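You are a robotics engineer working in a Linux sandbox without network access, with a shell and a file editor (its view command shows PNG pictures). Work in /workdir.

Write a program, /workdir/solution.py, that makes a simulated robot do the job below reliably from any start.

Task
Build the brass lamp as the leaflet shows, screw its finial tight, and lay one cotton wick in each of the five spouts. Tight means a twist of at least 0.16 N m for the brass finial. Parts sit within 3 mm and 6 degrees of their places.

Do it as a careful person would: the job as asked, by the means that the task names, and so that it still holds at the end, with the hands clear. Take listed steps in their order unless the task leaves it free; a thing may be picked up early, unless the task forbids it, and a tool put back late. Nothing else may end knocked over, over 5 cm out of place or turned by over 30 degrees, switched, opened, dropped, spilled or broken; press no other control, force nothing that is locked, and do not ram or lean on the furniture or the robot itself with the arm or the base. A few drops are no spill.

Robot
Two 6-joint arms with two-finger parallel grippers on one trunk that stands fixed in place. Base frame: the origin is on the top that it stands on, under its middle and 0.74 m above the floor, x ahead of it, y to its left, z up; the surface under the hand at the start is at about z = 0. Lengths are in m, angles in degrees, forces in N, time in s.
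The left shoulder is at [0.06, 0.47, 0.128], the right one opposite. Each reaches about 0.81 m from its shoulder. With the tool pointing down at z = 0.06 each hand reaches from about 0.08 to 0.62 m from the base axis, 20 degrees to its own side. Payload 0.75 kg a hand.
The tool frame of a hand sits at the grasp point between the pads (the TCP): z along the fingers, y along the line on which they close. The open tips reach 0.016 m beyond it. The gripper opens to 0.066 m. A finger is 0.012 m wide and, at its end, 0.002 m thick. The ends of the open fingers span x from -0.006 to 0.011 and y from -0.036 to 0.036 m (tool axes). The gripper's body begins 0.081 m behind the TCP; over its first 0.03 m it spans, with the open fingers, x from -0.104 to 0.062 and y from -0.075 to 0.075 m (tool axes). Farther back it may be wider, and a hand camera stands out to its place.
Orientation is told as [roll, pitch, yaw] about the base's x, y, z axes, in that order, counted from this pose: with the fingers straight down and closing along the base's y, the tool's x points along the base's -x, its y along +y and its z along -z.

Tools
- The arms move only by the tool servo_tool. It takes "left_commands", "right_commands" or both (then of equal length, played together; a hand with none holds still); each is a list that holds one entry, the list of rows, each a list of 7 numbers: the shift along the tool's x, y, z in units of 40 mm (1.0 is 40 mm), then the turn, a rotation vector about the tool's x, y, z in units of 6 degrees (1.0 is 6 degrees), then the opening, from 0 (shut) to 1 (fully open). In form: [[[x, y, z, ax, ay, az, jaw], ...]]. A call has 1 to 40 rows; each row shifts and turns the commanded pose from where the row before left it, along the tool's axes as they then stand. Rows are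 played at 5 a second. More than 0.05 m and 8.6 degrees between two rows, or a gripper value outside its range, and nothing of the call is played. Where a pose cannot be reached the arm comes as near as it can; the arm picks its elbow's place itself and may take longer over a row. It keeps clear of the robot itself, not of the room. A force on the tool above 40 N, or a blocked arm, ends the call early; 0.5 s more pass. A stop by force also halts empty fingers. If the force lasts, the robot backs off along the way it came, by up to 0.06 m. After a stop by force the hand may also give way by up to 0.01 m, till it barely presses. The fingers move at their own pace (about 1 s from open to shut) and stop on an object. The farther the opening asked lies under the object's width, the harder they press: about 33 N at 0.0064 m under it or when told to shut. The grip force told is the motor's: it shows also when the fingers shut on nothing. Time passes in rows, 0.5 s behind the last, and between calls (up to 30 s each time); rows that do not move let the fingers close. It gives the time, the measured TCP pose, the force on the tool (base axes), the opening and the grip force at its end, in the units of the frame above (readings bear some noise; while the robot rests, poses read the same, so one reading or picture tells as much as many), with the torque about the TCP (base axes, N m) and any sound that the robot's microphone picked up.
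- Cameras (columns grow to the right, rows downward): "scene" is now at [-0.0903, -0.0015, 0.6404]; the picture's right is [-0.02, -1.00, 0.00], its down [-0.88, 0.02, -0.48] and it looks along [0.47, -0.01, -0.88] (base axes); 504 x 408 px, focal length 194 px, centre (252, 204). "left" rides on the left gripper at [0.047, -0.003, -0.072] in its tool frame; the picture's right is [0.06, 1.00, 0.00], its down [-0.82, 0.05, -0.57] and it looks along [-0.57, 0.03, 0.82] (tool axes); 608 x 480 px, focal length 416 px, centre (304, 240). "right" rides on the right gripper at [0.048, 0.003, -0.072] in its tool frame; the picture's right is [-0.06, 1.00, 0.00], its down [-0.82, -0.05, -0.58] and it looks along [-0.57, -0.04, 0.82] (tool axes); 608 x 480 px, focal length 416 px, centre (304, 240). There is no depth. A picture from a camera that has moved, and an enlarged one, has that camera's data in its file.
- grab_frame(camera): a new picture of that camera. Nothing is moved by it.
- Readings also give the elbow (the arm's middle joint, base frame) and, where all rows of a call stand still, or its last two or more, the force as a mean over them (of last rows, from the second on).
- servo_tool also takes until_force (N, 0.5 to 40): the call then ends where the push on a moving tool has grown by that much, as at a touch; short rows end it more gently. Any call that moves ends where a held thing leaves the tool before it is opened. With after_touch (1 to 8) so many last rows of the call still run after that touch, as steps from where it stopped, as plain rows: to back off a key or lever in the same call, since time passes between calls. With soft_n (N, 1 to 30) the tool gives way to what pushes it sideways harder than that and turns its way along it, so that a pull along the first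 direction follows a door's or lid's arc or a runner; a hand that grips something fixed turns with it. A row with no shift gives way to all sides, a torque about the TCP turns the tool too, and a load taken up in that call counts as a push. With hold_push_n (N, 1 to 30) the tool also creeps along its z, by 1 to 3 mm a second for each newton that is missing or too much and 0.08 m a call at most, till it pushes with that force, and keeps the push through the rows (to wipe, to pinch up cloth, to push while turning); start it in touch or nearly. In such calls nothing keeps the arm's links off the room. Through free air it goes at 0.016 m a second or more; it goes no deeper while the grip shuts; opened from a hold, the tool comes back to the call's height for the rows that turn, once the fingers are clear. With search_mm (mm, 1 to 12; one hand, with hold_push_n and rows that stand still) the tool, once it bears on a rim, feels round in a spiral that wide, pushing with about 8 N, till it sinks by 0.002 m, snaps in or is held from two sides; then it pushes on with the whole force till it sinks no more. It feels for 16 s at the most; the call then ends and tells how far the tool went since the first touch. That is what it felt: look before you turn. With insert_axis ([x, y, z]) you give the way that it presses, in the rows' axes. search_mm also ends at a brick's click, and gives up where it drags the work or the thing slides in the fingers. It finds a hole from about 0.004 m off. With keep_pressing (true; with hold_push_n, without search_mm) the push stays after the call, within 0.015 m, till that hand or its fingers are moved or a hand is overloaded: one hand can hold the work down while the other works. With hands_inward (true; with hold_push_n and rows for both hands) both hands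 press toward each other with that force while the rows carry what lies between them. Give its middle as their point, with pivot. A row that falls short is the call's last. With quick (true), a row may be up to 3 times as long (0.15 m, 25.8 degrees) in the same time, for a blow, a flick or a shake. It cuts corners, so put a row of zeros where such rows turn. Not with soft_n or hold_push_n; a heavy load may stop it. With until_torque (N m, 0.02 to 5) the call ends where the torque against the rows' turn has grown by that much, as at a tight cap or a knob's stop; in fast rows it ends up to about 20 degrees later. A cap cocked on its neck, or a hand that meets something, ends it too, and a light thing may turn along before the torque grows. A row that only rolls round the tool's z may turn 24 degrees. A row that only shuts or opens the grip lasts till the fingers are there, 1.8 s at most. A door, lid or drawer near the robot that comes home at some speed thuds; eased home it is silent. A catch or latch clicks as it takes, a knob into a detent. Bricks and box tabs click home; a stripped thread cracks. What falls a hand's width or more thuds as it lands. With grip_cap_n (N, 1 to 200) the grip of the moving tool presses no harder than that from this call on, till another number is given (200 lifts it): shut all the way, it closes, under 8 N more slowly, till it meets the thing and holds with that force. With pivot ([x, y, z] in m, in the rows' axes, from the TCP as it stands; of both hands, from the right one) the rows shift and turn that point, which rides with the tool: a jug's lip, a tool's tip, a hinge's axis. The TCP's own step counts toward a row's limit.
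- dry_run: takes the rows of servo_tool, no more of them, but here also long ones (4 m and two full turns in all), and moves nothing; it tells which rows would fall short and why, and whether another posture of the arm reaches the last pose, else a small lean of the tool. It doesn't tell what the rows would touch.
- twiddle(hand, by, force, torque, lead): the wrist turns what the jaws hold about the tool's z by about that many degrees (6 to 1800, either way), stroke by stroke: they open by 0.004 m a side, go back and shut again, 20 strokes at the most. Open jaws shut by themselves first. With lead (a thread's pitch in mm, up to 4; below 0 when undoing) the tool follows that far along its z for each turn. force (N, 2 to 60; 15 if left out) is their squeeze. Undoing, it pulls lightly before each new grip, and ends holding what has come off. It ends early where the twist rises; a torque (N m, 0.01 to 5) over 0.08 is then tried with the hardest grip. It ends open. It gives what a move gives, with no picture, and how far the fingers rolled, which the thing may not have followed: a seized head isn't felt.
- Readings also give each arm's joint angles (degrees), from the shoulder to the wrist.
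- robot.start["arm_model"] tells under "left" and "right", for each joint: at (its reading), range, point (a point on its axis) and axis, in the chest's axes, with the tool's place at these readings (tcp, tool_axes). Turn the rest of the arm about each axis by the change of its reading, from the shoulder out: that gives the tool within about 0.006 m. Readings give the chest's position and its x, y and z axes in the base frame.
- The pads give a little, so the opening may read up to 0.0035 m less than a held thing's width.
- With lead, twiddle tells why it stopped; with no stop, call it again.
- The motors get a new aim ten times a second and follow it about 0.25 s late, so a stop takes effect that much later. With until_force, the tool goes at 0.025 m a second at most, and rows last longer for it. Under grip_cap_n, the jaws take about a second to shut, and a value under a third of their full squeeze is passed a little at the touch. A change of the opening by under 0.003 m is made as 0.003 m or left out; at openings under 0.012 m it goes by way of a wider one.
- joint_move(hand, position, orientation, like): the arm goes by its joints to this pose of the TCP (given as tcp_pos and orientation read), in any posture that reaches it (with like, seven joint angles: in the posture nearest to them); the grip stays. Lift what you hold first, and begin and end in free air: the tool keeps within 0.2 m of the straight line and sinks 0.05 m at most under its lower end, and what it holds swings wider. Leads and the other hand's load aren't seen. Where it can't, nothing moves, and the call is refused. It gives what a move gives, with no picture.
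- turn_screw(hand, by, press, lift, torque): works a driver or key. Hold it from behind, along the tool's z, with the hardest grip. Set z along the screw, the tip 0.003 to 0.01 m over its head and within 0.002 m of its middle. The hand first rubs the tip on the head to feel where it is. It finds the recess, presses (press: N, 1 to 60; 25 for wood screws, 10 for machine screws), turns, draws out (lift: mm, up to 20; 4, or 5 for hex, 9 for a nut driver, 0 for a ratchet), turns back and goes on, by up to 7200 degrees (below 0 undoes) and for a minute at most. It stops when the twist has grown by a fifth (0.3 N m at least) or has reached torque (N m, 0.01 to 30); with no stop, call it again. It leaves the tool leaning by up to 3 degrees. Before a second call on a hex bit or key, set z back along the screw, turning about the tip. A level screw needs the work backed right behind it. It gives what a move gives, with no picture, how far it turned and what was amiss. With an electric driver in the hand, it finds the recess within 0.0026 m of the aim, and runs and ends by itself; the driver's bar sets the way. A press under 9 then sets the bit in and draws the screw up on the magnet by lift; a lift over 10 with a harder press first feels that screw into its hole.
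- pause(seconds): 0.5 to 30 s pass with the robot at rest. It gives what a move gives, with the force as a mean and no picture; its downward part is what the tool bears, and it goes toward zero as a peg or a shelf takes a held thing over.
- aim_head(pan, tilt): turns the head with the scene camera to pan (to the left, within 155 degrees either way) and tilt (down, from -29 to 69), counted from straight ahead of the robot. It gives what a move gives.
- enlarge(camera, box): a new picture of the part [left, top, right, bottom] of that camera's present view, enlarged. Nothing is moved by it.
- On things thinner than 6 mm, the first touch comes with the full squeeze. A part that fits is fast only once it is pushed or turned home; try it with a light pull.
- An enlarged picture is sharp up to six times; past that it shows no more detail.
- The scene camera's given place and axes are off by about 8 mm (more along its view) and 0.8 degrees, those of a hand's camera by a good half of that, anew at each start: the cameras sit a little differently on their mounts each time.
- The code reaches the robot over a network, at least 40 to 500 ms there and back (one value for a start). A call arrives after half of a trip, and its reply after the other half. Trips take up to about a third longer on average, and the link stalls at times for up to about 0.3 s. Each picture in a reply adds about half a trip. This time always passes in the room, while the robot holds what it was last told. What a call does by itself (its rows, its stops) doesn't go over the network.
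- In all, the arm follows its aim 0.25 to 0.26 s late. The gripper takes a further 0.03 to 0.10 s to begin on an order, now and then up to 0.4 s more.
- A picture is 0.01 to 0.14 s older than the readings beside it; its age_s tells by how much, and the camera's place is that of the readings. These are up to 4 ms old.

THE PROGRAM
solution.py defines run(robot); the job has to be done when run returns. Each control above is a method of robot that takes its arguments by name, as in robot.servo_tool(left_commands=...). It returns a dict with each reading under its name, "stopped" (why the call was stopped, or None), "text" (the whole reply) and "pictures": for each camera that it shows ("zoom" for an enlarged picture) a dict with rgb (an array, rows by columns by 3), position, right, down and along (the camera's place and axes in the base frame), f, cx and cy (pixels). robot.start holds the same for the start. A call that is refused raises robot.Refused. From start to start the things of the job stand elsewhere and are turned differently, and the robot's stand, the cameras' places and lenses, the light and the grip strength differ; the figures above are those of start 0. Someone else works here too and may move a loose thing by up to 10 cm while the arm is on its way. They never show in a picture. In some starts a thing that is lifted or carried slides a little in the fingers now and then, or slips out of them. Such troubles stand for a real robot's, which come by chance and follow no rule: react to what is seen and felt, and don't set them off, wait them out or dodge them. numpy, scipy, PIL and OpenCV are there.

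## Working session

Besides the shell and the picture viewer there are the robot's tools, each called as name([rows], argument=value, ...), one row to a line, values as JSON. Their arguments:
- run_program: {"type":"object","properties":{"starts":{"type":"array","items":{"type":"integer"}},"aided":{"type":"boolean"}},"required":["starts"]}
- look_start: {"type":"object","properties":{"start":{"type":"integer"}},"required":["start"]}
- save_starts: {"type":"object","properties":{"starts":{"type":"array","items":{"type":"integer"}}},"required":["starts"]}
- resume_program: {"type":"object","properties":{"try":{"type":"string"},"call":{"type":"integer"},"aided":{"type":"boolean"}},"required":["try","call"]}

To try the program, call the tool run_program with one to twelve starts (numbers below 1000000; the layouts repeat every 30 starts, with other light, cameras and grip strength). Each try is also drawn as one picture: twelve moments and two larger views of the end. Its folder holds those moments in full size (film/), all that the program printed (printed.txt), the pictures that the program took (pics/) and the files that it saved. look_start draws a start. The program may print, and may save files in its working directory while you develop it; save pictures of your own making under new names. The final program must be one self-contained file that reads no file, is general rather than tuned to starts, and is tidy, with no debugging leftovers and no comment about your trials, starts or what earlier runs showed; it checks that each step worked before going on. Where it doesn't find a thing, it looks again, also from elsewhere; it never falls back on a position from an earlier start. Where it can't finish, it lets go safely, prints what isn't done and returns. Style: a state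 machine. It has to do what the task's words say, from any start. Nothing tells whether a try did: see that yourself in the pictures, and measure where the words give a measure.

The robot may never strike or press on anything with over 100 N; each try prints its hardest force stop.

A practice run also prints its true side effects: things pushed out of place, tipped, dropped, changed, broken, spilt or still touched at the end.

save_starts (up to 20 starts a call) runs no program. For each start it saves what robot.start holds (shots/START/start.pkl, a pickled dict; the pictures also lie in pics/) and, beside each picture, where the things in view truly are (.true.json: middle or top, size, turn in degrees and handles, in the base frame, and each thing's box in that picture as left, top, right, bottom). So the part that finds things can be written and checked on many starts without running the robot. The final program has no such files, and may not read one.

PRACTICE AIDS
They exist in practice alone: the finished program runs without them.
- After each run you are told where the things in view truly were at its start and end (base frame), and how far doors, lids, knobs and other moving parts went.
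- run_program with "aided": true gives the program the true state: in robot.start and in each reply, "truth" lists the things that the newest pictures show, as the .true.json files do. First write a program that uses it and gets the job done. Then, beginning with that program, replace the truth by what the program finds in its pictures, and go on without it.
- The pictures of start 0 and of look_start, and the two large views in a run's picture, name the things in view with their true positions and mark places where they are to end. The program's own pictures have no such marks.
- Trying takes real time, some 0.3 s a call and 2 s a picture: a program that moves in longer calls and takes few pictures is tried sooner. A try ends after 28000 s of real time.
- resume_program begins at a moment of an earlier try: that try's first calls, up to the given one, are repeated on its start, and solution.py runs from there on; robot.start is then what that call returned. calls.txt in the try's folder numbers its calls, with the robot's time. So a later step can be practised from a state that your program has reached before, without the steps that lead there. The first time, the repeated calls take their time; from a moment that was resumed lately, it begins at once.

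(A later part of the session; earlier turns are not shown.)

View /workdir/pics/a.png

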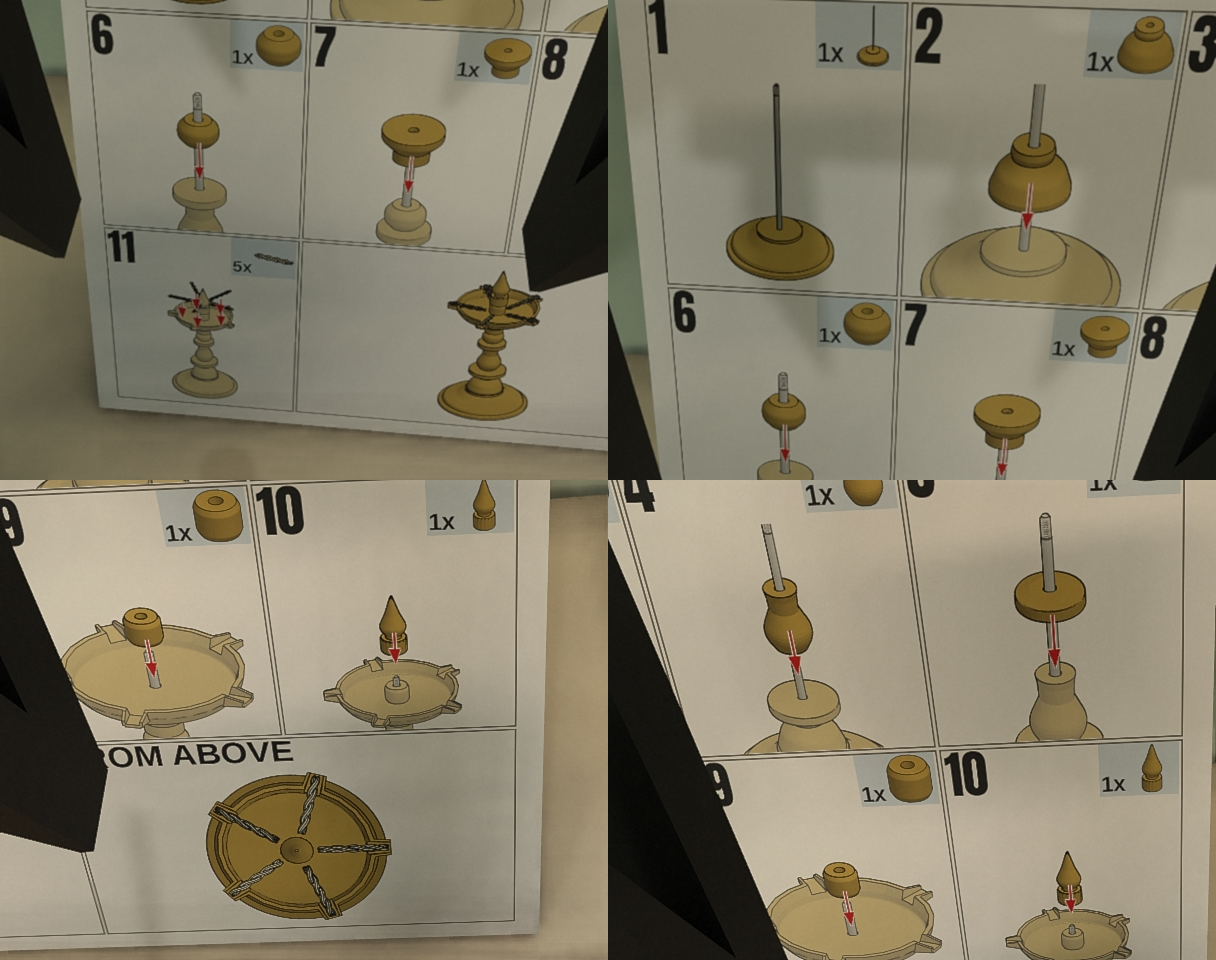

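View /workdir/pics/b.png

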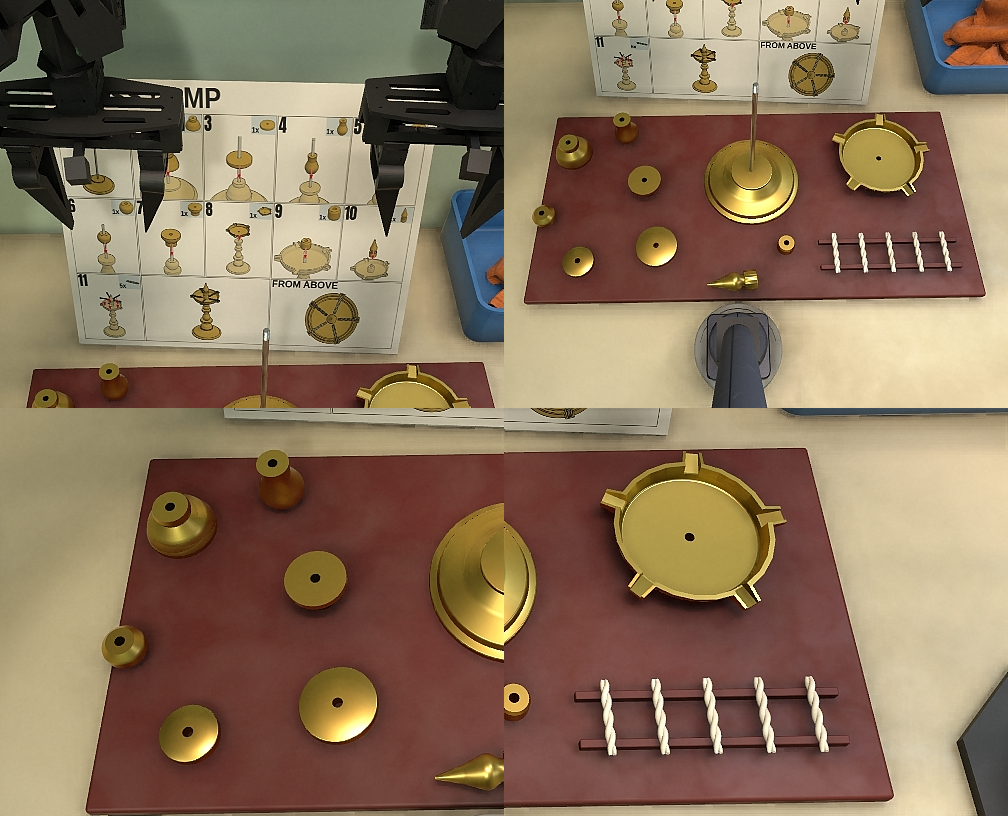

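```bash
cd /workdir; python3 - <<'EOF'
import pickle
from PIL import Image
W=Image.new('RGB',(1500,1020))
for s in range(30):
    d=pickle.load(open(f'shots/{s}/start.pkl','rb'))
    im=Image.fromarray(d['pictures']['scene']['rgb']).crop((110,90,410,260))
    W.paste(im,((s%5)*300,(s//5)*170))
    p=d['pictures']
    if s<30: print(s,d['head pan, tilt'],p['scene']['position'],p['scene']['f'],p['left']['f'],p['right']['f'],d['left_tcp_pos'],d['right_tcp_pos'],d['chest position'])
W.save('pics/a.png')
EOF
cat > solution.py <<'EOF'
import time
import numpy as np
def show(tag, r):
    print(tag, {k: r[k] for k in ("time","left_tcp_pos","left_orientation","left_contact_force","left_width","stopped") if k in r}, list(r.get("pictures",{}).keys()), round(time.time()-T0,1))
def run(robot):
    global T0
    T0=time.time()
    show("start", robot.start)
    r = robot.servo_tool(left_commands=[[[0,0,0,0,0,0,1]]*2]); show("still", r); print(r["text"])
    for i in range(3):
        r = robot.servo_tool(left_commands=[[[0,0,0,0,0,0,1]]]); show("still", r)
    r = robot.servo_tool(left_commands=[[[0.5,0,0,0,0,0,1]]*4]); show("x+80", r)
    r = robot.pause(seconds=1); show("pause", r)
    for i in range(5):
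        r = robot.servo_tool(left_commands=[[[0.025,0,0,0,0,0,1]]]); show("x+1", r)
    for i in range(5):
        r = robot.servo_tool(left_commands=[[[-0.025,0,0,0,0,0,1]]]); show("x-1", r)
    for i in range(5):
        r = robot.servo_tool(left_commands=[[[0,0.025,0,0,0,0,1]]]); show("y+1", r)
    for i in range(5):
        r = robot.servo_tool(left_commands=[[[0,0,0.025,0,0,0,1]]]); show("z+1", r)
    r = robot.grab_frame(camera="left"); show("grab", r); print(r["text"]); print(r["truth"])
    r = robot.dry_run(left_commands=[[[0,0,0,0,-7,0,1]]]); print(r["text"])
    r = robot.joint_move(hand="left", position=[0.25,0.15,0.25], orientation=[0,0,0]); show("jm", r); print(r["text"])
    r = robot.aim_head(pan=0, tilt=60); show("head", r); print(r["text"])
EOF
```

```text
0 [-1.3, 61.6] [-0.0903 -0.0015  0.6404] 194.5 416.0 416.0 [0.3329, 0.1214, 0.266] [0.314, -0.1647, 0.2736] [0.0001, 0.0002, 0.128]
1 [13.0, 61.0] [-0.0913  0.0159  0.6412] 248.2 416.0 416.0 [0.301, 0.1869, 0.2719] [0.3431, -0.0884, 0.23] [-0.0, 0.0, 0.1281]
2 [6.5, 47.6] [-0.0744  0.0097  0.6597] 205.8 416.0 416.0 [0.3619, 0.2102, 0.2317] [0.3387, -0.1037, 0.2315] [-0.0003, 0.0, 0.1281]
3 [7.7, 60.5] [-0.0895  0.0096  0.6418] 233.3 416.0 416.0 [0.3398, 0.1022, 0.2301] [0.3618, -0.2091, 0.2315] [-0.0002, 0.0001, 0.1279]
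4 [2.1, 59.4] [-0.0873  0.0026  0.6432] 191.2 416.0 416.0 [0.3966, 0.3427, 0.2322] [0.3526, -0.0369, 0.2289] [-0.0, -0.0001, 0.128]
5 [1.1, 52.0] [-0.0785  0.0015  0.6532] 239.3 416.0 416.0 [0.3473, 0.073, 0.23] [0.3216, -0.1478, 0.2311] [-0.0001, 0.0, 0.128]
6 [11.4, 59.5] [-0.0889  0.0143  0.6431] 224.6 416.0 416.0 [0.2999, 0.2923, 0.3038] [0.2903, -0.0059, 0.2293] [0.0, -0.0, 0.128]
7 [19.9, 56.8] [-0.0887  0.0258  0.6465] 225.3 416.0 416.0 [0.3594, 0.2148, 0.2315] [0.3451, -0.0793, 0.2308] [0.0001, -0.0, 0.1279]
8 [15.2, 59.0] [-0.0894  0.0192  0.6438] 216.5 416.0 416.0 [0.3159, 0.275, 0.3023] [0.3525, -0.0367, 0.2299] [-0.0001, -0.0, 0.128]
9 [-5.8, 55.8] [-0.0833 -0.0078  0.6479] 247.8 416.0 416.0 [0.3429, 0.091, 0.2311] [0.3448, -0.237, 0.2335] [-0.0, -0.0, 0.1283]
10 [15.6, 55.2] [-0.085   0.0209  0.6487] 260.5 416.0 416.0 [0.3717, 0.2703, 0.2333] [0.289, -0.0201, 0.2303] [0.0001, 0.0002, 0.1278]
11 [7.9, 54.3] [-0.0818  0.0108  0.6499] 214.4 416.0 416.0 [0.3274, 0.1365, 0.2701] [0.3278, -0.1342, 0.232] [-0.0002, -0.0, 0.128]
12 [18.9, 60.0] [-0.0919  0.0233  0.6425] 201.2 416.0 416.0 [0.3288, 0.1315, 0.2311] [0.314, -0.1636, 0.2621] [-0.0, 0.0001, 0.128]
13 [5.2, 49.3] [-0.0759  0.0077  0.6572] 214.0 416.0 416.0 [0.3112, 0.1697, 0.2319] [0.3391, -0.1017, 0.2308] [-0.0001, 0.0, 0.1279]
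14 [18.9, 50.7] [-0.0815  0.0268  0.655 ] 192.6 416.0 416.0 [0.2983, 0.193, 0.2991] [0.3495, -0.0602, 0.2308] [-0.0, -0.0001, 0.1282]
15 [4.6, 50.2] [-0.0767  0.0068  0.6559] 211.9 416.0 416.0 [0.3312, 0.1266, 0.2319] [0.3517, -0.2265, 0.2326] [-0.0002, 0.0, 0.128]
16 [17.1, 65.6] [-0.0985  0.0188  0.6359] 197.2 416.0 416.0 [0.3255, 0.1395, 0.2314] [0.3352, -0.1142, 0.2308] [0.0, -0.0, 0.1278]
17 [22.8, 63.7] [-0.0982  0.026   0.638 ] 189.7 416.0 416.0 [0.3376, 0.2474, 0.2324] [0.3386, -0.105, 0.2302] [-0.0001, -0.0001, 0.128]
18 [-3.7, 52.3] [-0.0789 -0.0053  0.6528] 195.7 416.0 416.0 [0.3957, 0.4697, 0.2048] [0.2927, -0.2994, 0.3209] [-0.0001, 0.0, 0.1279]
19 [8.3, 55.3] [-0.0831  0.0112  0.6486] 219.0 416.0 416.0 [0.3403, 0.0978, 0.2306] [0.3141, -0.1644, 0.2789] [-0.0, 0.0001, 0.1281]
20 [7.9, 60.8] [-0.0898  0.0097  0.6416] 225.7 416.0 416.0 [0.2727, 0.0994, 0.2843] [0.3505, -0.2278, 0.2551] [-0.0001, 0.0, 0.1279]
21 [-9.2, 51.4] [-0.0788 -0.0132  0.6541] 245.2 416.0 416.0 [0.3241, 0.1432, 0.2314] [0.3201, -0.1505, 0.2313] [-0.0002, -0.0, 0.1282]
22 [19.6, 50.8] [-0.0819  0.0278  0.655 ] 231.1 416.0 416.0 [0.3378, 0.2474, 0.2641] [0.348, -0.0663, 0.2311] [-0.0001, -0.0, 0.1281]
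23 [0.0, 53.9] [-8.060e-02 -1.000e-04  6.506e-01] 189.3 416.0 416.0 [0.3199, 0.1528, 0.2318] [0.3414, -0.0932, 0.2302] [0.0, -0.0, 0.1279]
24 [-2.6, 61.7] [-0.0905 -0.0032  0.6403] 248.7 416.0 416.0 [0.2816, 0.0691, 0.2812] [0.3109, -0.1697, 0.2315] [0.0, 0.0001, 0.1279]
25 [2.3, 55.4] [-0.0824  0.0031  0.6485] 215.6 416.0 416.0 [0.2916, 0.3007, 0.3279] [0.3962, -0.4703, 0.2049] [0.0001, -0.0001, 0.1278]
26 [20.5, 53.5] [-0.0852  0.0279  0.6512] 193.8 416.0 416.0 [0.3231, 0.1459, 0.274] [0.3412, -0.0952, 0.23] [-0.0001, -0.0001, 0.1279]
27 [18.3, 60.1] [-0.092   0.0225  0.6423] 236.0 416.0 416.0 [0.3929, 0.2601, 0.2317] [0.2879, -0.0349, 0.2298] [-0.0001, 0.0, 0.128]
28 [9.8, 59.7] [-0.0887  0.0123  0.6429] 244.9 416.0 416.0 [0.3164, 0.1587, 0.2312] [0.3356, -0.1131, 0.2303] [-0.0001, -0.0, 0.1278]
29 [5.5, 62.3] [-0.0914  0.0066  0.6397] 215.5 416.0 416.0 [0.3438, 0.0866, 0.23] [0.3464, -0.2344, 0.2326] [0.0, -0.0, 0.1281]
```

run_program(starts=[0], aided=true)

```text
start 0: the program ran to its end; ended at 24 s after 30 calls; force stops 0; side effects: none; picture: runs/005_start0/film.png
truly, at the start (base frame, m): brass lamp foot middle [0.227, -0.022, 0.12], turned 90.0 degrees; brass bell piece middle [0.276, 0.232, 0.028], turned -77.0 degrees; brass large collar middle [0.131, 0.104, 0.018], turned 103.0 degrees; brass vase piece middle [0.304, 0.157, 0.035], turned -146.0 degrees; brass small collar middle [0.112, 0.203, 0.018], turned 90.0 degrees; brass stem bead middle [0.175, 0.256, 0.022], turned -62.0 degrees; brass flared piece middle [0.219, 0.123, 0.025], turned 122.0 degrees; brass top sleeve middle [0.129, -0.064, 0.021], turned 33.0 degrees; brass oil dish middle [0.255, -0.207, 0.025], turned -80.0 degrees; cotton wick middle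 [0.117, -0.162, 0.023], turned 0.0 degrees; cotton wick middle [0.117, -0.197, 0.023], turned 0.0 degrees; cotton wick middle [0.117, -0.232, 0.023], turned 0.0 degrees; cotton wick middle [0.117, -0.267, 0.023], turned 0.0 degrees; brass finial middle [0.081, 0.006, 0.024], turned -174.0 degrees; brass lamp leaflet middle [0.469, -0.001, 0.133], turned -93.0 degrees; red work board middle [0.202, -0.022, 0.01], turned -90.0 degrees
truly, at the end (base frame, m): brass lamp foot middle [0.227, -0.022, 0.12], turned 90.0 degrees; brass bell piece middle [0.276, 0.232, 0.028], turned -77.0 degrees; brass large collar middle [0.131, 0.104, 0.018], turned 103.0 degrees; brass vase piece middle [0.304, 0.157, 0.035], turned -146.0 degrees; brass small collar middle [0.112, 0.203, 0.018], turned 90.0 degrees; brass stem bead middle [0.175, 0.256, 0.022], turned -62.0 degrees; brass flared piece middle [0.219, 0.123, 0.025], turned 122.0 degrees; brass top sleeve middle [0.129, -0.064, 0.021], turned 33.0 degrees; brass oil dish middle [0.255, -0.207, 0.025], turned -80.0 degrees; cotton wick middle [0.117, -0.127, 0.023], turned 0.0 degrees; cotton wick middle [0.117, -0.162, 0.023], turned 0.0 degrees; cotton wick middle [0.117, -0.197, 0.023], turned 0.0 degrees; cotton wick middle [0.117, -0.232, 0.023], turned 0.0 degrees; cotton wick middle [0.117, -0.267, 0.023], turned 0.0 degrees; brass finial middle [0.081, 0.006, 0.024], turned -174.0 degrees; red work board middle [0.202, -0.022, 0.01], turned -90.0 degrees
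e': [0.117, -0.232, 0.023], 'size': [0.052, 0.007, 0.006], 'yaw': 0.0, 'tilt': 0, 'foot_top_z': [0.02, 0.026]}, {'name': 'cotton wick', 'centre': [0.117, -0.267, 0.023], 'size': [0.052, 0.007, 0.006], 'yaw': 0.0, 'tilt': 0, 'foot_top_z': [0.02, 0.026]}, {'name': 'brass finial', 'centre': [0.081, 0.006, 0.024], 'size': [0.024, 0.024, 0.062], 'yaw': -174.0, 'tilt': 89, 'foot_top_z': [0.011, 0.037]}, {'name': 'red work board', 'centre': [0.202, -0.022, 0.01], 'size': [0.58, 0.28, 0.02], 'yaw': -90.0, 'tilt': 0, 'foot_top_z': [0.0, 0.02]}, {'name': 'brass lamp leaflet', 'centre': [0.469, -0.001, 0.133], 'size': [0.42, 0.193, 0.265], 'yaw': -93.0, 'tilt': 0, 'foot_top_z': [0.0, 0.265]}]
every row is in reach
jm {'time': 22.9, 'left_tcp_pos': [0.251, 0.1458, 0.2365], 'left_orientation': [1.9, 1.0, -0.1], 'left_contact_force': [3.5, -7.7, 3.3], 'left_width': 0.066, 'stopped': None} [] 57.3
time: 22.9
left_tcp_pos: [0.251, 0.1458, 0.2365]
left_orientation: [1.9, 1.0, -0.1]
left_contact_force: [3.5, -7.7, 3.3]
left_moment: [0.13, 0.08, 0.03]
left_width: 0.066
left_grip_force: 0.0
left_joint angles: [59.5, 4.7, 0.0, 82.6, -0.1, 94.9, 59.4]
left_elbow: [0.1029, 0.3981, 0.422]
right_tcp_pos: [0.3138, -0.1649, 0.2732]
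right_orientation: [-0.5, 0.5, 0.0]
right_contact_force: [-0.1, -0.3, 0.9]
right_moment: [0.0, 0.0, -0.03]
right_width: 0.066
right_grip_force: 0.1
right_joint angles: [50.2, 8.8, 0.0, 70.1, 0.1, 101.8, 50.2]
right_elbow: [0.1268, -0.3889, 0.4149]
chest position: [0.0001, 0.0002, 0.128]
chest axes: [[1.0, 0.0, 0.0], [0.0, 1.0, 0.0], [0.0, 0.0, 1.0]]
head pan, tilt: [-1.3, 61.6]
head {'time': 24.0, 'left_tcp_pos': [0.2515, 0.1467, 0.2362], 'left_orientation': [1.9, 1.1, -0.1], 'left_contact_force': [3.7, -6.2, 2.2], 'left_width': 0.066, 'stopped': None} [] 60.2
time: 24.0
left_tcp_pos: [0.2515, 0.1467, 0.2362]
left_orientation: [1.9, 1.1, -0.1]
left_contact_force: [3.7, -6.2, 2.2]
left_moment: [0.13, 0.0, -0.01]
left_width: 0.066
left_grip_force: 0.1
left_joint angles: [59.3, 4.7, 0.0, 82.7, 0.0, 94.8, 59.2]
left_elbow: [0.1029, 0.3981, 0.422]
right_tcp_pos: [0.3138, -0.1649, 0.2732]
right_orientation: [-0.5, 0.5, 0.0]
right_contact_force: [0.1, 1.4, 0.8]
right_moment: [-0.02, 0.0, -0.02]
right_width: 0.066
right_grip_force: 0.3
right_joint angles: [50.2, 8.8, 0.0, 70.1, 0.1, 101.8, 50.2]
right_elbow: [0.127, -0.3899, 0.4148]
chest position: [0.0001, 0.0002, 0.128]
chest axes: [[1.0, 0.0, 0.0], [0.0, 1.0, 0.0], [0.0, 0.0, 1.0]]
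head pan, tilt: [0.1, 60.1]
```

View /workdir/pics/a.png

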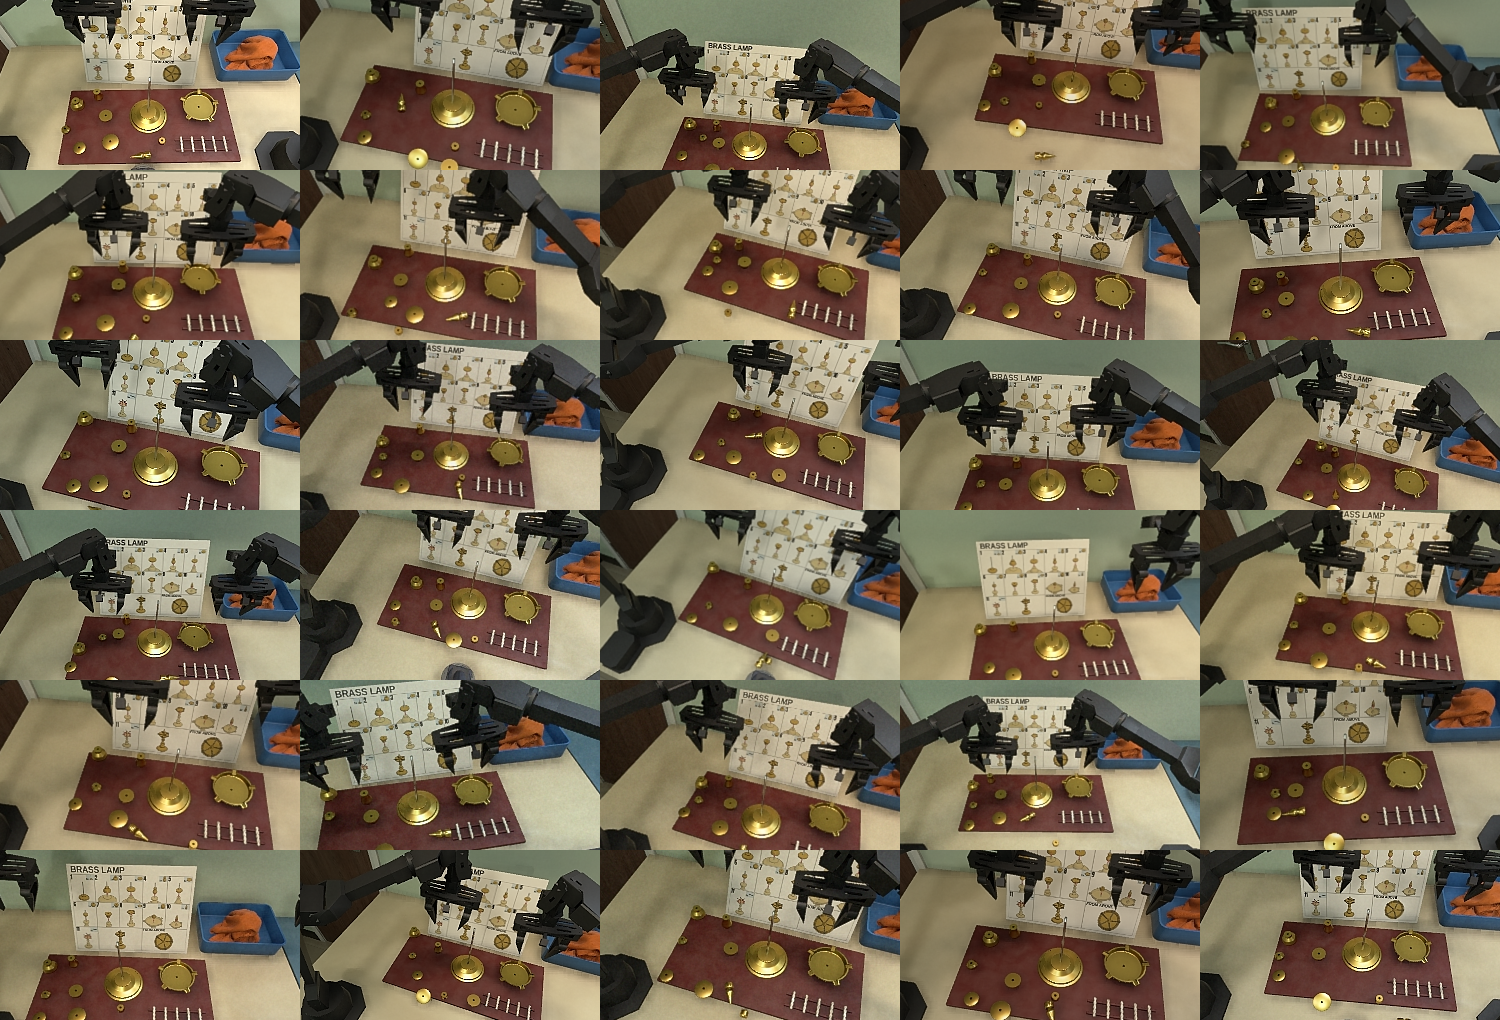

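```bash
cd /workdir; cut -c1-260 runs/005_start0/printed.txt | head -62; ls runs/005_start0/pics | head -20
```

```text
start {'time': 0.0, 'left_tcp_pos': [0.3329, 0.1214, 0.266], 'left_orientation': [0.4, 0.4, -0.2], 'left_contact_force': [0.3, -0.4, -0.4], 'left_width': 0.066, 'stopped': None} ['scene', 'right', 'left'] 0.0
still {'time': 1.0, 'left_tcp_pos': [0.333, 0.1215, 0.2659], 'left_orientation': [0.5, 0.4, -0.2], 'left_contact_force': [3.4, -2.2, 2.2], 'left_width': 0.066, 'stopped': None} [] 2.4
time: 1.0
left_tcp_pos: [0.333, 0.1215, 0.2659]
left_orientation: [0.5, 0.4, -0.2]
left_contact_force: [3.4, -2.2, 2.2]
left_mean force: [2.05, -2.11, 2.26]
left_moment: [0.11, 0.06, -0.01]
left_width: 0.066
left_grip_force: 0.0
left_joint angles: [51.9, 19.0, 0.0, 56.9, 0.1, 104.8, 51.7]
left_elbow: [0.155, 0.349, 0.392]
right_tcp_pos: [0.3137, -0.1646, 0.2736]
right_orientation: [-0.5, 0.4, 0.1]
right_contact_force: [1.0, 2.4, 0.2]
right_mean force: [0.61, 1.29, 0.83]
right_moment: [-0.03, -0.01, -0.03]
right_width: 0.066
right_grip_force: 0.1
right_joint angles: [50.3, 8.8, 0.0, 70.0, 0.1, 101.8, 50.2]
right_elbow: [0.1268, -0.3889, 0.4149]
left joints allow a turn about the tool's z of: [220.0, -120.0]
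chest position: [0.0001, 0.0002, 0.128]
chest axes: [[1.0, 0.0, 0.0], [0.0, 1.0, 0.0], [0.0, 0.0, 1.0]]
head pan, tilt: [-1.3, 61.6]
still {'time': 1.8, 'left_tcp_pos': [0.3329, 0.1215, 0.2659], 'left_orientation': [0.5, 0.4, -0.2], 'left_contact_force': [2.3, -2.3, 3.0], 'left_width': 0.066, 'stopped': None} [] 4.4
still {'time': 2.5, 'left_tcp_pos': [0.3329, 0.1215, 0.2658], 'left_orientation': [0.5, 0.4, -0.2], 'left_contact_force': [3.3, -2.0, 2.1], 'left_width': 0.066, 'stopped': None} [] 6.2
still {'time': 3.3, 'left_tcp_pos': [0.3329, 0.1215, 0.2658], 'left_orientation': [0.5, 0.4, -0.2], 'left_contact_force': [2.7, -2.5, 2.7], 'left_width': 0.066, 'stopped': None} [] 8.1
x+80 {'time': 4.7, 'left_tcp_pos': [0.2546, 0.1188, 0.2599], 'left_orientation': [1.5, 0.7, -0.3], 'left_contact_force': [4.5, -7.7, 4.4], 'left_width': 0.066, 'stopped': None} [] 11.4
pause {'time': 6.3, 'left_tcp_pos': [0.2541, 0.1191, 0.2598], 'left_orientation': [1.5, 0.7, -0.3], 'left_contact_force': [4.3, -8.2, 4.5], 'left_width': 0.066, 'stopped': None} [] 15.0
x+1 {'time': 7.0, 'left_tcp_pos': [0.2525, 0.1188, 0.2592], 'left_orientation': [1.5, 0.7, -0.3], 'left_contact_force': [5.2, -9.0, 4.0], 'left_width': 0.066, 'stopped': None} [] 17.4
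x+1 {'time': 7.8, 'left_tcp_pos': [0.2523, 0.1186, 0.2587], 'left_orientation': [1.5, 0.7, -0.3], 'left_contact_force': [5.3, -9.2, 4.3], 'left_width': 0.066, 'stopped': None} [] 19.3
x+1 {'time': 8.6, 'left_tcp_pos': [0.2515, 0.1193, 0.259], 'left_orientation': [1.5, 0.7, -0.3], 'left_contact_force': [5.4, -9.0, 4.0], 'left_width': 0.066, 'stopped': None} [] 21.1
x+1 {'time': 9.4, 'left_tcp_pos': [0.2509, 0.1189, 0.2586], 'left_orientation': [1.5, 0.7, -0.3], 'left_contact_force': [4.8, -8.8, 3.9], 'left_width': 0.066, 'stopped': None} [] 22.6
x+1 {'time': 10.1, 'left_tcp_pos': [0.2495, 0.1187, 0.2591], 'left_orientation': [1.5, 0.7, -0.3], 'left_contact_force': [5.0, -8.2, 2.8], 'left_width': 0.066, 'stopped': None} [] 24.4
x-1 {'time': 10.9, 'left_tcp_pos': [0.2493, 0.119, 0.2588], 'left_orientation': [1.5, 0.7, -0.3], 'left_contact_force': [4.8, -9.3, 4.0], 'left_width': 0.066, 'stopped': None} [] 26.1
x-1 {'time': 11.7, 'left_tcp_pos': [0.2492, 0.1191, 0.2589], 'left_orientation': [1.5, 0.7, -0.3], 'left_contact_force': [2.2, -6.4, 2.1], 'left_width': 0.066, 'stopped': None} [] 27.7
x-1 {'time': 12.5, 'left_tcp_pos': [0.2499, 0.1195, 0.2586], 'left_orientation': [1.5, 0.7, -0.2], 'left_contact_force': [1.1, -3.0, -1.7], 'left_width': 0.066, 'stopped': None} [] 30.1
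x-1 {'time': 13.2, 'left_tcp_pos': [0.2508, 0.1197, 0.2591], 'left_orientation': [1.4, 0.6, -0.1], 'left_contact_force': [-0.8, 0.4, -3.0], 'left_width': 0.066, 'stopped': None} [] 31.8
x-1 {'time': 14.0, 'left_tcp_pos': [0.252, 0.1203, 0.2594], 'left_orientation': [1.4, 0.6, -0.2], 'left_contact_force': [0.3, -1.6, -1.5], 'left_width': 0.066, 'stopped': None} [] 33.7
y+1 {'time': 14.8, 'left_tcp_pos': [0.2523, 0.1205, 0.2596], 'left_orientation': [1.4, 0.6, -0.2], 'left_contact_force': [1.7, -4.5, 1.5], 'left_width': 0.066, 'stopped': None} [] 35.5
y+1 {'time': 15.6, 'left_tcp_pos': [0.2529, 0.1208, 0.2595], 'left_orientation': [1.3, 0.6, -0.2], 'left_contact_force': [2.3, -4.6, 0.9], 'left_width': 0.066, 'stopped': None} [] 37.4
y+1 {'time': 16.4, 'left_tcp_pos': [0.2535, 0.1212, 0.26], 'left_orientation': [1.3, 0.6, -0.2], 'left_contact_force': [2.1, -4.8, 1.1], 'left_width': 0.066, 'stopped': None} [] 39.4
y+1 {'time': 17.1, 'left_tcp_pos': [0.2538, 0.1216, 0.2598], 'left_orientation': [1.4, 0.6, -0.2], 'left_contact_force': [4.0, -8.7, 3.5], 'left_width': 0.066, 'stopped': None} [] 41.8
y+1 {'time': 17.9, 'left_tcp_pos': [0.254, 0.1233, 0.2593], 'left_orientation': [1.5, 0.7, -0.2], 'left_contact_force': [3.9, -9.1, 3.2], 'left_width': 0.066, 'stopped': None} [] 44.0
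z+1 {'time': 18.7, 'left_tcp_pos': [0.2536, 0.1239, 0.258], 'left_orientation': [1.5, 0.7, -0.2], 'left_contact_force': [4.2, -9.0, 4.4], 'left_width': 0.066, 'stopped': None} [] 45.8
z+1 {'time': 19.4, 'left_tcp_pos': [0.2538, 0.1243, 0.2566], 'left_orientation': [1.5, 0.7, -0.2], 'left_contact_force': [4.3, -8.7, 3.7], 'left_width': 0.066, 'stopped': None} [] 47.9
z+1 {'time': 20.2, 'left_tcp_pos': [0.2537, 0.1245, 0.2561], 'left_orientation': [1.6, 0.7, -0.2], 'left_contact_force': [4.6, -8.9, 4.0], 'left_width': 0.066, 'stopped': None} [] 49.9
z+1 {'time': 21.0, 'left_tcp_pos': [0.2537, 0.1246, 0.2561], 'left_orientation': [1.5, 0.7, -0.2], 'left_contact_force': [3.9, -6.5, 2.1], 'left_width': 0.066, 'stopped': None} [] 52.0
z+1 {'time': 21.8, 'left_tcp_pos': [0.2539, 0.1241, 0.2559], 'left_orientation': [1.4, 0.7, -0.2], 'left_contact_force': [3.9, -8.0, 5.1], 'left_width': 0.066, 'stopped': None} [] 54.0
grab {'stopped': None} ['left'] 55.0
taken
[{'name': 'brass lamp foot', 'centre': [0.227, -0.022, 0.12], 'size': [0.132, 0.132, 0.217], 'yaw': 90.0, 'tilt': 0, 'foot_top_z': [0.012, 0.229]}, {'name': 'brass bell piece', 'centre': [0.276, 0.232, 0.028], 'size': [0.052, 0.049, 0.032], 'yaw': -77.0, 'tilt
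every row is in reach
jm {'time': 22.9, 'left_tcp_pos': [0.251, 0.1458, 0.2365], 'left_orientation': [1.9, 1.0, -0.1], 'left_contact_force': [3.5, -7.7, 3.3], 'left_width': 0.066, 'stopped': None} [] 57.3
time: 22.9
left_tcp_pos: [0.251, 0.1458, 0.2365]
left_orientation: [1.9, 1.0, -0.1]
left_contact_force: [3.5, -7.7, 3.3]
left_moment: [0.13, 0.08, 0.03]
left_width: 0.066
left_grip_force: 0.0
000_left.json
000_left.png
000_right.json
000_right.png
000_scene.json
000_scene.png
030_left.json
030_left.png
```

View /workdir/runs/005_start0/film.png

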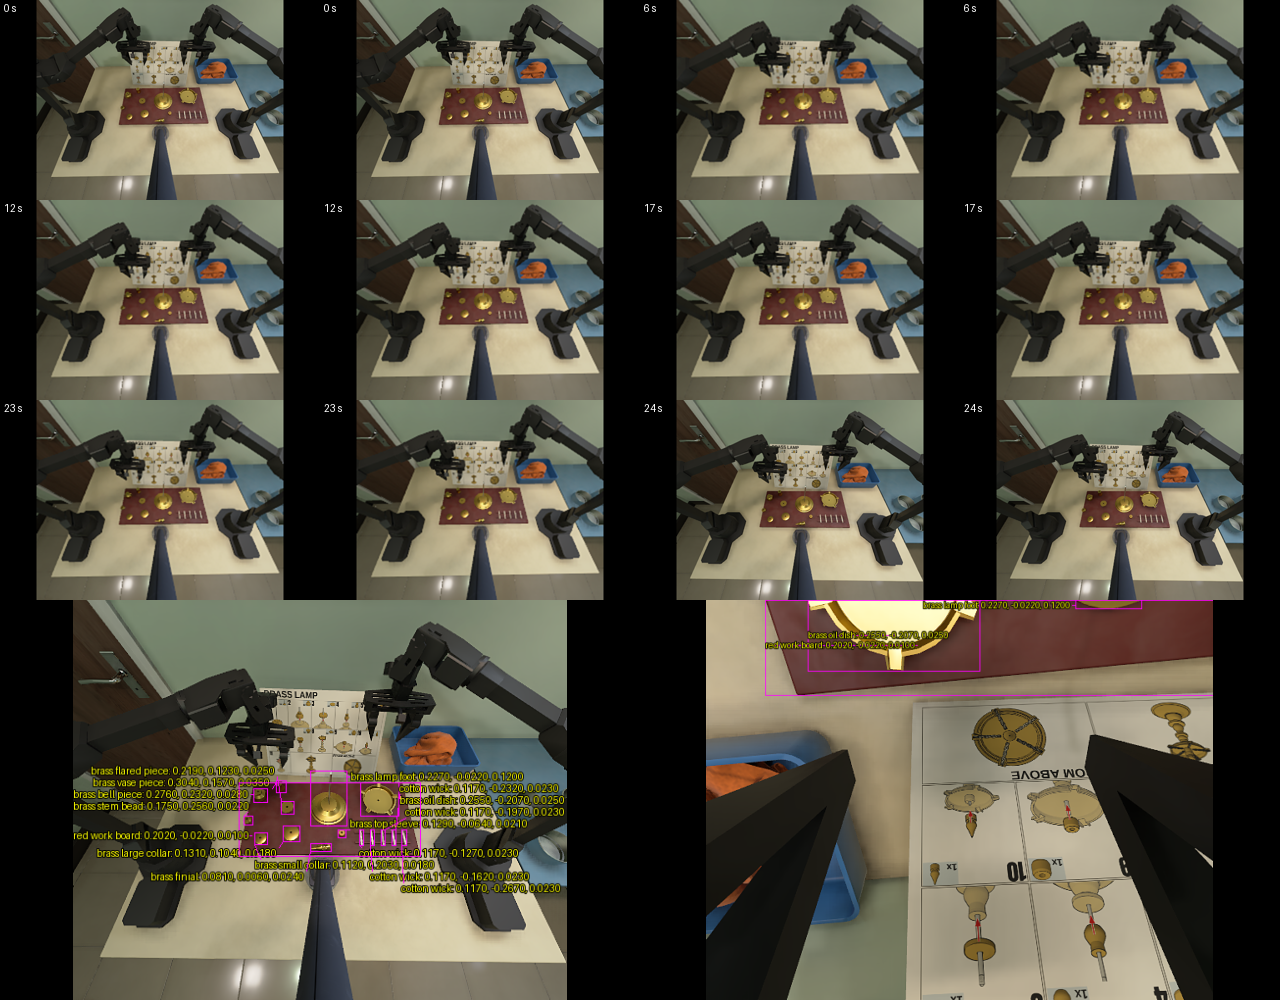

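```bash
mkdir -p /workdir/dev && cd /workdir/dev && cat > kin.py <<'EOF'
import numpy as np, math, time, pickle
from scipy.spatial.transform import Rotation as Rot
R0 = np.diag([-1.0, 1.0, -1.0])
def unit(v):
    v = np.asarray(v, float); return v / np.linalg.norm(v)
def rotv(v): return Rot.from_rotvec(np.asarray(v, float)).as_matrix()
def rvec(R): return Rot.from_matrix(R).as_rotvec()
def from_rpy(rpy): return Rot.from_euler("xyz", rpy, degrees=True).as_matrix() @ R0
def to_rpy(R): return Rot.from_matrix(R @ R0).as_euler("xyz", degrees=True)
def tool(yaw, tilt=0.0, roll=0.0):
    """tilt>0: fingers point toward heading yaw (camera side down)."""
    return Rot.from_euler("ZYX", [yaw, -tilt, roll], degrees=True).as_matrix() @ R0
J=[0,1,3,4,5,6]
class Kin:
    def __init__(s, m, chest):
        s.at=np.radians(m["at"])[J]; s.rng=np.radians(m["range"])[J]
        s.pt=(np.array(m["point"])+chest)[J]; s.ax=np.array([unit(m["axis"][j]) for j in J])
        s.tcp=np.array(m["tcp"])+chest
        u,_,v=np.linalg.svd(np.array(m["tool_axes"]).T); s.R=u@v
    def fk(s,q,full=False):
        R=np.eye(3); t=np.zeros(3); P=[];A=[]
        for j in range(6):
            P.append(R@s.pt[j]+t); A.append(R@s.ax[j])
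            Q=rotv(s.ax[j]*(q[j]-s.at[j])); t=t+R@(s.pt[j]-Q@s.pt[j]); R=R@Q
        p=R@s.tcp+t
        if full:
            P=np.array(P);A=np.array(A)
            return p,R@s.R,np.vstack([np.cross(A,p-P).T,A.T]),P
        return p,R@s.R
    def ik(s,p,R,q,n=40):
        q=np.array(q,float)
        for _ in range(n):
            a,B,Jm,_=s.fk(q,True); e=np.r_[p-a,0.2*rvec(R@B.T)]
            if np.linalg.norm(e)<1e-6: break
            Jm[3:]*=0.2
            d=np.linalg.solve(Jm.T@Jm+1e-5*np.eye(6),Jm.T@e); q+=d*min(1,0.4/np.abs(d).max())
        return q,np.linalg.norm(e)
    def margin(s,q): return np.degrees(np.minimum(q-s.rng[:,0],s.rng[:,1]-q).min())
EOF
cat > ex_base.py <<'EOF'
class Ex:
    def __init__(s, robot):
        s.robot=robot; s.r=robot.start; s.jaw={h:robot.start[h+"_width"]/0.066 for h in ("left","right")}; s.log=[]; s.n=0
    def pose(s,h): return np.array(s.r[h+"_tcp_pos"]), from_rpy(s.r[h+"_orientation"])
    def q(s,h): return np.radians(s.r[h+"_joint angles"])[J]
    def rows(s,h,p1,R1,step=0.04,turn=8.0,n=None,p0=None,Ra=None):
        if p0 is None: p0,Ra=s.pose(h)
        w=rvec(Ra.T@R1)
        n=n or max(1,math.ceil(np.linalg.norm(p1-p0)/step),math.ceil(np.degrees(np.linalg.norm(w))/turn))
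        out=[]
        for i in range(n):
            Ri=Ra@rotv(w*i/n)
            out.append([*(Ri.T@(p1-p0)/n/0.04),*(np.degrees(w)/n/6),min(1,s.jaw[h])])
        return [[float(x) for x in r] for r in out]
    def play(s,h,rows,**kw):
        for i in range(0,len(rows),40):
            s.r=s.robot.servo_tool(**{h+"_commands":[rows[i:i+40]]},**kw)
            if s.r["stopped"]: print("stopped",s.r["stopped"]); break
        return s.r
    def go(s,h,p,R,fine=1,**kw):
        p=np.array(p,float)
        s.play(h,s.rows(h,p,R),**kw)
        for _ in range(fine):
            s.play(h,s.rows(h,p,R))
        a,B=s.pose(h)
        if np.linalg.norm(a-p)>0.004: print("go",h,"err",np.round((a-p)*1000,1),np.round(np.degrees(rvec(B@R.T)),1),s.r[h+"_joint angles"])
    def grip(s,h,w,**kw):
        s.jaw[h]=w/0.066
        return s.play(h,[[0,0,0,0,0,0,s.jaw[h]]],**kw)
    def keep(s,tag,cam,r,pic):
        s.log.append(dict(tag=tag,cam=cam,pic=pic,truth=r.get("truth"),state={k:v for k,v in s.r.items() if k not in("pictures","truth","text","arm_model")}))
        return pic
    def snap(s,cam,tag=""):
        r=s.robot.grab_frame(camera=cam); return s.keep(tag,cam,r,r["pictures"][cam])
    def zoom(s,cam,box,tag=""):
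        r=s.robot.enlarge(camera=cam,box=[int(b) for b in box]); return s.keep(tag,cam,r,r["pictures"]["zoom"])
    def zoom_at(s,cam,pic,P,half,tag=""):
        d=np.array(P)-pic["position"]; z=d@pic["along"]
        u=pic["cx"]+pic["f"]*(d@pic["right"])/z; v=pic["cy"]+pic["f"]*(d@pic["down"])/z
        H,W=pic["rgb"].shape[:2]; h=min(pic["f"]*half/z,H/2); w=h*W/H
        u=np.clip(u,w,W-w); v=np.clip(v,h,H-h)
        return s.zoom(cam,[u-w,v-h,u+w,v+h],tag)
    def look(s,h,P,d,yaw,elev,fine=1,via=None):
        R=tool(yaw,55.2-elev); along=R@unit([-0.57,0,0.82])
        p=np.array(P)-d*along-R@np.array([0.047,0,-0.072])
        if via is not None:
            a,B=s.pose(h)
            if a[2]<via-0.005: s.go(h,[a[0],a[1],via],B,0)
            s.go(h,[p[0],p[1],max(via,p[2])],R,0)
        s.go(h,p,R,fine)
    def truth(s,name,r=None):
        return [t for t in (r or s.robot.start)["truth"] if name in t["name"]]
    def save(s): pickle.dump(s.log,open("log.pkl","wb"))
EOF
cat > ex1.py <<'EOF'
def run(robot):
    e=Ex(robot)
    try:
        c=lambda n: np.array(e.truth(n)[0]["centre"])
        foot=c("foot"); tip=np.array([foot[0],foot[1],0.229])
        e.go("left",[0.25,0.2,0.2],tool(-30,0),0)
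        e.go("right",[0.25,-0.2,0.2],tool(30,0),0)
        # rod tip and foot
        e.look("right",tip-[0,0,0.01],0.14,70,0); p=e.snap("right","tip"); e.zoom_at("right",p,tip-[0,0,0.01],0.03,"tipz")
        e.look("left",tip-[0,0,0.01],0.2,-80,0); p=e.snap("right","gripper front"); e.snap("left","gripper front")
        e.go("left",[0.23,0.2,0.18],tool(0,0),0);e.snap("right","gripper side")
        e.go("left",[0.23,0.2,0.18],tool(-90,0),0);e.snap("right","gripper side")
        e.look("right",foot*[1,1,0]+[0,0,0.035],0.22,70,14); p=e.snap("right","foot"); e.zoom_at("right",p,foot*[1,1,0]+[0,0,0.035],0.06,"footz")
        e.look("right",c("dish"),0.2,10,16,via=0.12); p=e.snap("right","dish"); e.zoom_at("right",p,c("dish"),0.06,"dishz")
        e.look("right",c("dish"),0.2,30,55,via=0.12); p=e.snap("right","dish"); e.zoom_at("right",p,c("dish"),0.07,"dishz")
        e.look("right",c("sleeve"),0.16,80,15,via=0.12); p=e.snap("right","sleeve"); e.zoom_at("right",p,c("sleeve"),0.025,"sleevez")
        e.look("right",c("finial"),0.17,95,40,via=0.12); p=e.snap("right","finial"); e.zoom_at("right",p,c("finial"),0.035,"finialz")
        e.look("right",c("wick"),0.15,90,45,via=0.12); p=e.snap("right","wick"); e.zoom_at("right",p,c("wick"),0.035,"wickz")
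        for n,yaw in (("bell",-50),("vase",-75),("flared",-70),("large collar",-85),("small collar",-80),("bead",-60)):
            e.look("left",c(n),0.17,yaw,18,via=0.12); p=e.snap("left",n); e.zoom_at("left",p,c(n),0.035,n+"z")
    finally:
        e.save()
EOF
cat kin.py ex_base.py ex1.py > ../solution.py
```

```text
(no output)
```

run_program(starts=[0], aided=true)

```text
start 0: the program ran to its end; ended at 70 s after 82 calls; force stops 0; side effects: none; picture: runs/006_start0/film.png
truly, at the start (base frame, m): brass lamp foot middle [0.227, -0.022, 0.12], turned 90.0 degrees; brass bell piece middle [0.276, 0.232, 0.028], turned -77.0 degrees; brass large collar middle [0.131, 0.104, 0.018], turned 103.0 degrees; brass vase piece middle [0.304, 0.157, 0.035], turned -146.0 degrees; brass small collar middle [0.112, 0.203, 0.018], turned 90.0 degrees; brass stem bead middle [0.175, 0.256, 0.022], turned -62.0 degrees; brass flared piece middle [0.219, 0.123, 0.025], turned 122.0 degrees; brass top sleeve middle [0.129, -0.064, 0.021], turned 33.0 degrees; brass oil dish middle [0.255, -0.207, 0.025], turned -80.0 degrees; cotton wick middle [0.117, -0.162, 0.023], turned 0.0 degrees; cotton wick middle [0.117, -0.197, 0.023], turned 0.0 degrees; cotton wick middle [0.117, -0.232, 0.023], turned 0.0 degrees; cotton wick middle [0.117, -0.267, 0.023], turned 0.0 degrees; brass finial middle [0.081, 0.006, 0.024], turned -174.0 degrees; brass lamp leaflet middle [0.469, -0.001, 0.133], turned -93.0 degrees; red work board middle [0.202, -0.022, 0.01], turned -90.0 degrees
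truly, at the end (base frame, m): brass lamp foot middle [0.227, -0.022, 0.12], turned 90.0 degrees; brass bell piece middle [0.276, 0.232, 0.028], turned -77.0 degrees; brass large collar middle [0.131, 0.104, 0.018], turned 103.0 degrees; brass vase piece middle [0.304, 0.157, 0.035], turned -146.0 degrees; brass small collar middle [0.112, 0.203, 0.018], turned 90.0 degrees; brass stem bead middle [0.175, 0.256, 0.022], turned -62.0 degrees; brass flared piece middle [0.219, 0.123, 0.025], turned 122.0 degrees; brass top sleeve middle [0.129, -0.064, 0.021], turned 33.0 degrees; brass oil dish middle [0.255, -0.207, 0.025], turned -80.0 degrees; cotton wick middle [0.117, -0.127, 0.023], turned 0.0 degrees; cotton wick middle [0.117, -0.162, 0.023], turned 0.0 degrees; cotton wick middle [0.117, -0.197, 0.023], turned 0.0 degrees; cotton wick middle [0.117, -0.232, 0.023], turned 0.0 degrees; brass finial middle [0.081, 0.006, 0.024], turned -174.0 degrees; red work board middle [0.202, -0.022, 0.01], turned -90.0 degrees; brass lamp leaflet middle [0.469, -0.001, 0.133], turned -93.0 degrees
go left err [ 3.3  0.1 -3.5] [0.6 0.3 0.5] [54.5, -4.4, 0.0, 101.1, -0.1, 84.0, 25.0]
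go right err [ 2.1  1.6 -3.4] [-1.   0.3 -0.7] [54.8, -4.1, 0.0, 100.9, -0.3, 84.2, 25.5]
go right err [-2.1 -4.  -9.9] [-1.4  0.6 -0. ] [69.3, -17.5, 0.0, 141.5, 1.5, 16.6, -2.0]
go right err [4.  0.7 6.2] [ 1.5 -0.9  0.2] [99.5, -18.2, 0.0, 138.9, -45.2, 65.7, 111.4]
go right err [  1.8  -2.6 -11.9] [-1.5 -0.4  0.4] [99.5, -15.3, 0.0, 139.8, -44.3, 64.4, 111.7]
go right err [-2.4 -0.1  6.7] [ 1.2 -0.3 -0.1] [59.4, -14.9, 0.0, 125.8, 0.3, 67.8, 29.4]
go right err [  0.2  -5.2 -12.5] [-1.3  0.1 -0.6] [80.8, -18.8, 0.0, 142.7, -2.2, 17.5, 3.0]
go right err [ 2.8  0.4 10.3] [ 1.3 -0.5 -0.3] [84.8, 2.7, 0.0, 107.4, 2.8, 53.6, -11.4]
go right err [ -0.7  -4.3 -17. ] [-1.7  0.1  0.3] [85.2, 5.6, 0.0, 108.7, 3.3, 53.0, -11.8]
go right err [1.6 5.5 7.5] [ 1.5 -0.1 -0.1] [75.6, -20.1, 0.0, 131.0, 3.2, 57.8, -15.8]
go right err [-1.4 -3.4 -3.5] [-0.8  0.1  0.1] [76.1, -13.6, 0.0, 139.0, 3.3, 45.6, -16.2]
go left err [ -1.7   2.4 -11.8] [1.3 1.2 0.2] [44.3, -41.0, 0.0, 155.2, 6.1, 30.4, -9.9]
go left err [-1.   0.2  8.6] [-1.  -0.9 -0. ] [31.5, -19.0, 0.0, 138.1, 42.3, 38.8, -72.3]
go left err [ -3.9   3.4 -11.9] [1.1 1.6 0.3] [31.7, -16.2, 0.0, 139.0, 41.7, 37.7, -71.5]
go left err [ 4.  -0.9  3.3] [ 0.3 -0.2  0.2] [59.7, -26.5, 0.0, 144.4, 13.3, 26.1, -20.2]
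go left err [ -1.3   2.5 -11.7] [ 1.7  0.8 -0.1] [60.4, -25.2, 0.0, 145.9, 13.5, 25.1, -20.2]
go left err [ 2.1 -2.6  4.4] [-0.5 -0.6  0.3] [72.3, -28.6, 0.0, 145.9, 16.1, 26.7, -24.7]
go left err [ -1.7   2.  -12.4] [1.7 0.3 0.2] [72.5, -27.1, 0.0, 147.4, 16.8, 26.2, -24.6]
go left err [ 2.4 -5.2  7.3] [-1.  -0.5  0.1] [76.1, -57.7, 0.0, 158.2, 3.1, 41.3, -5.5]
go left err [ 0. -1. 25.] [-1.2 -0.3 -0. ] [76.1, -51.5, 0.0, 168.9, 5.7, 24.5, -8.4]
go left err [ -0.6   3.6 -10.7] [1.7 0.4 0.1] [76.2, -58.0, 0.0, 161.1, 3.4, 40.3, -5.7]
go left err [ 3.3 -0.4 29.7] [-1.2 -0.5  0.4] [67.5, -66.6, 0.0, 170.1, -7.6, 38.5, 12.2]
```

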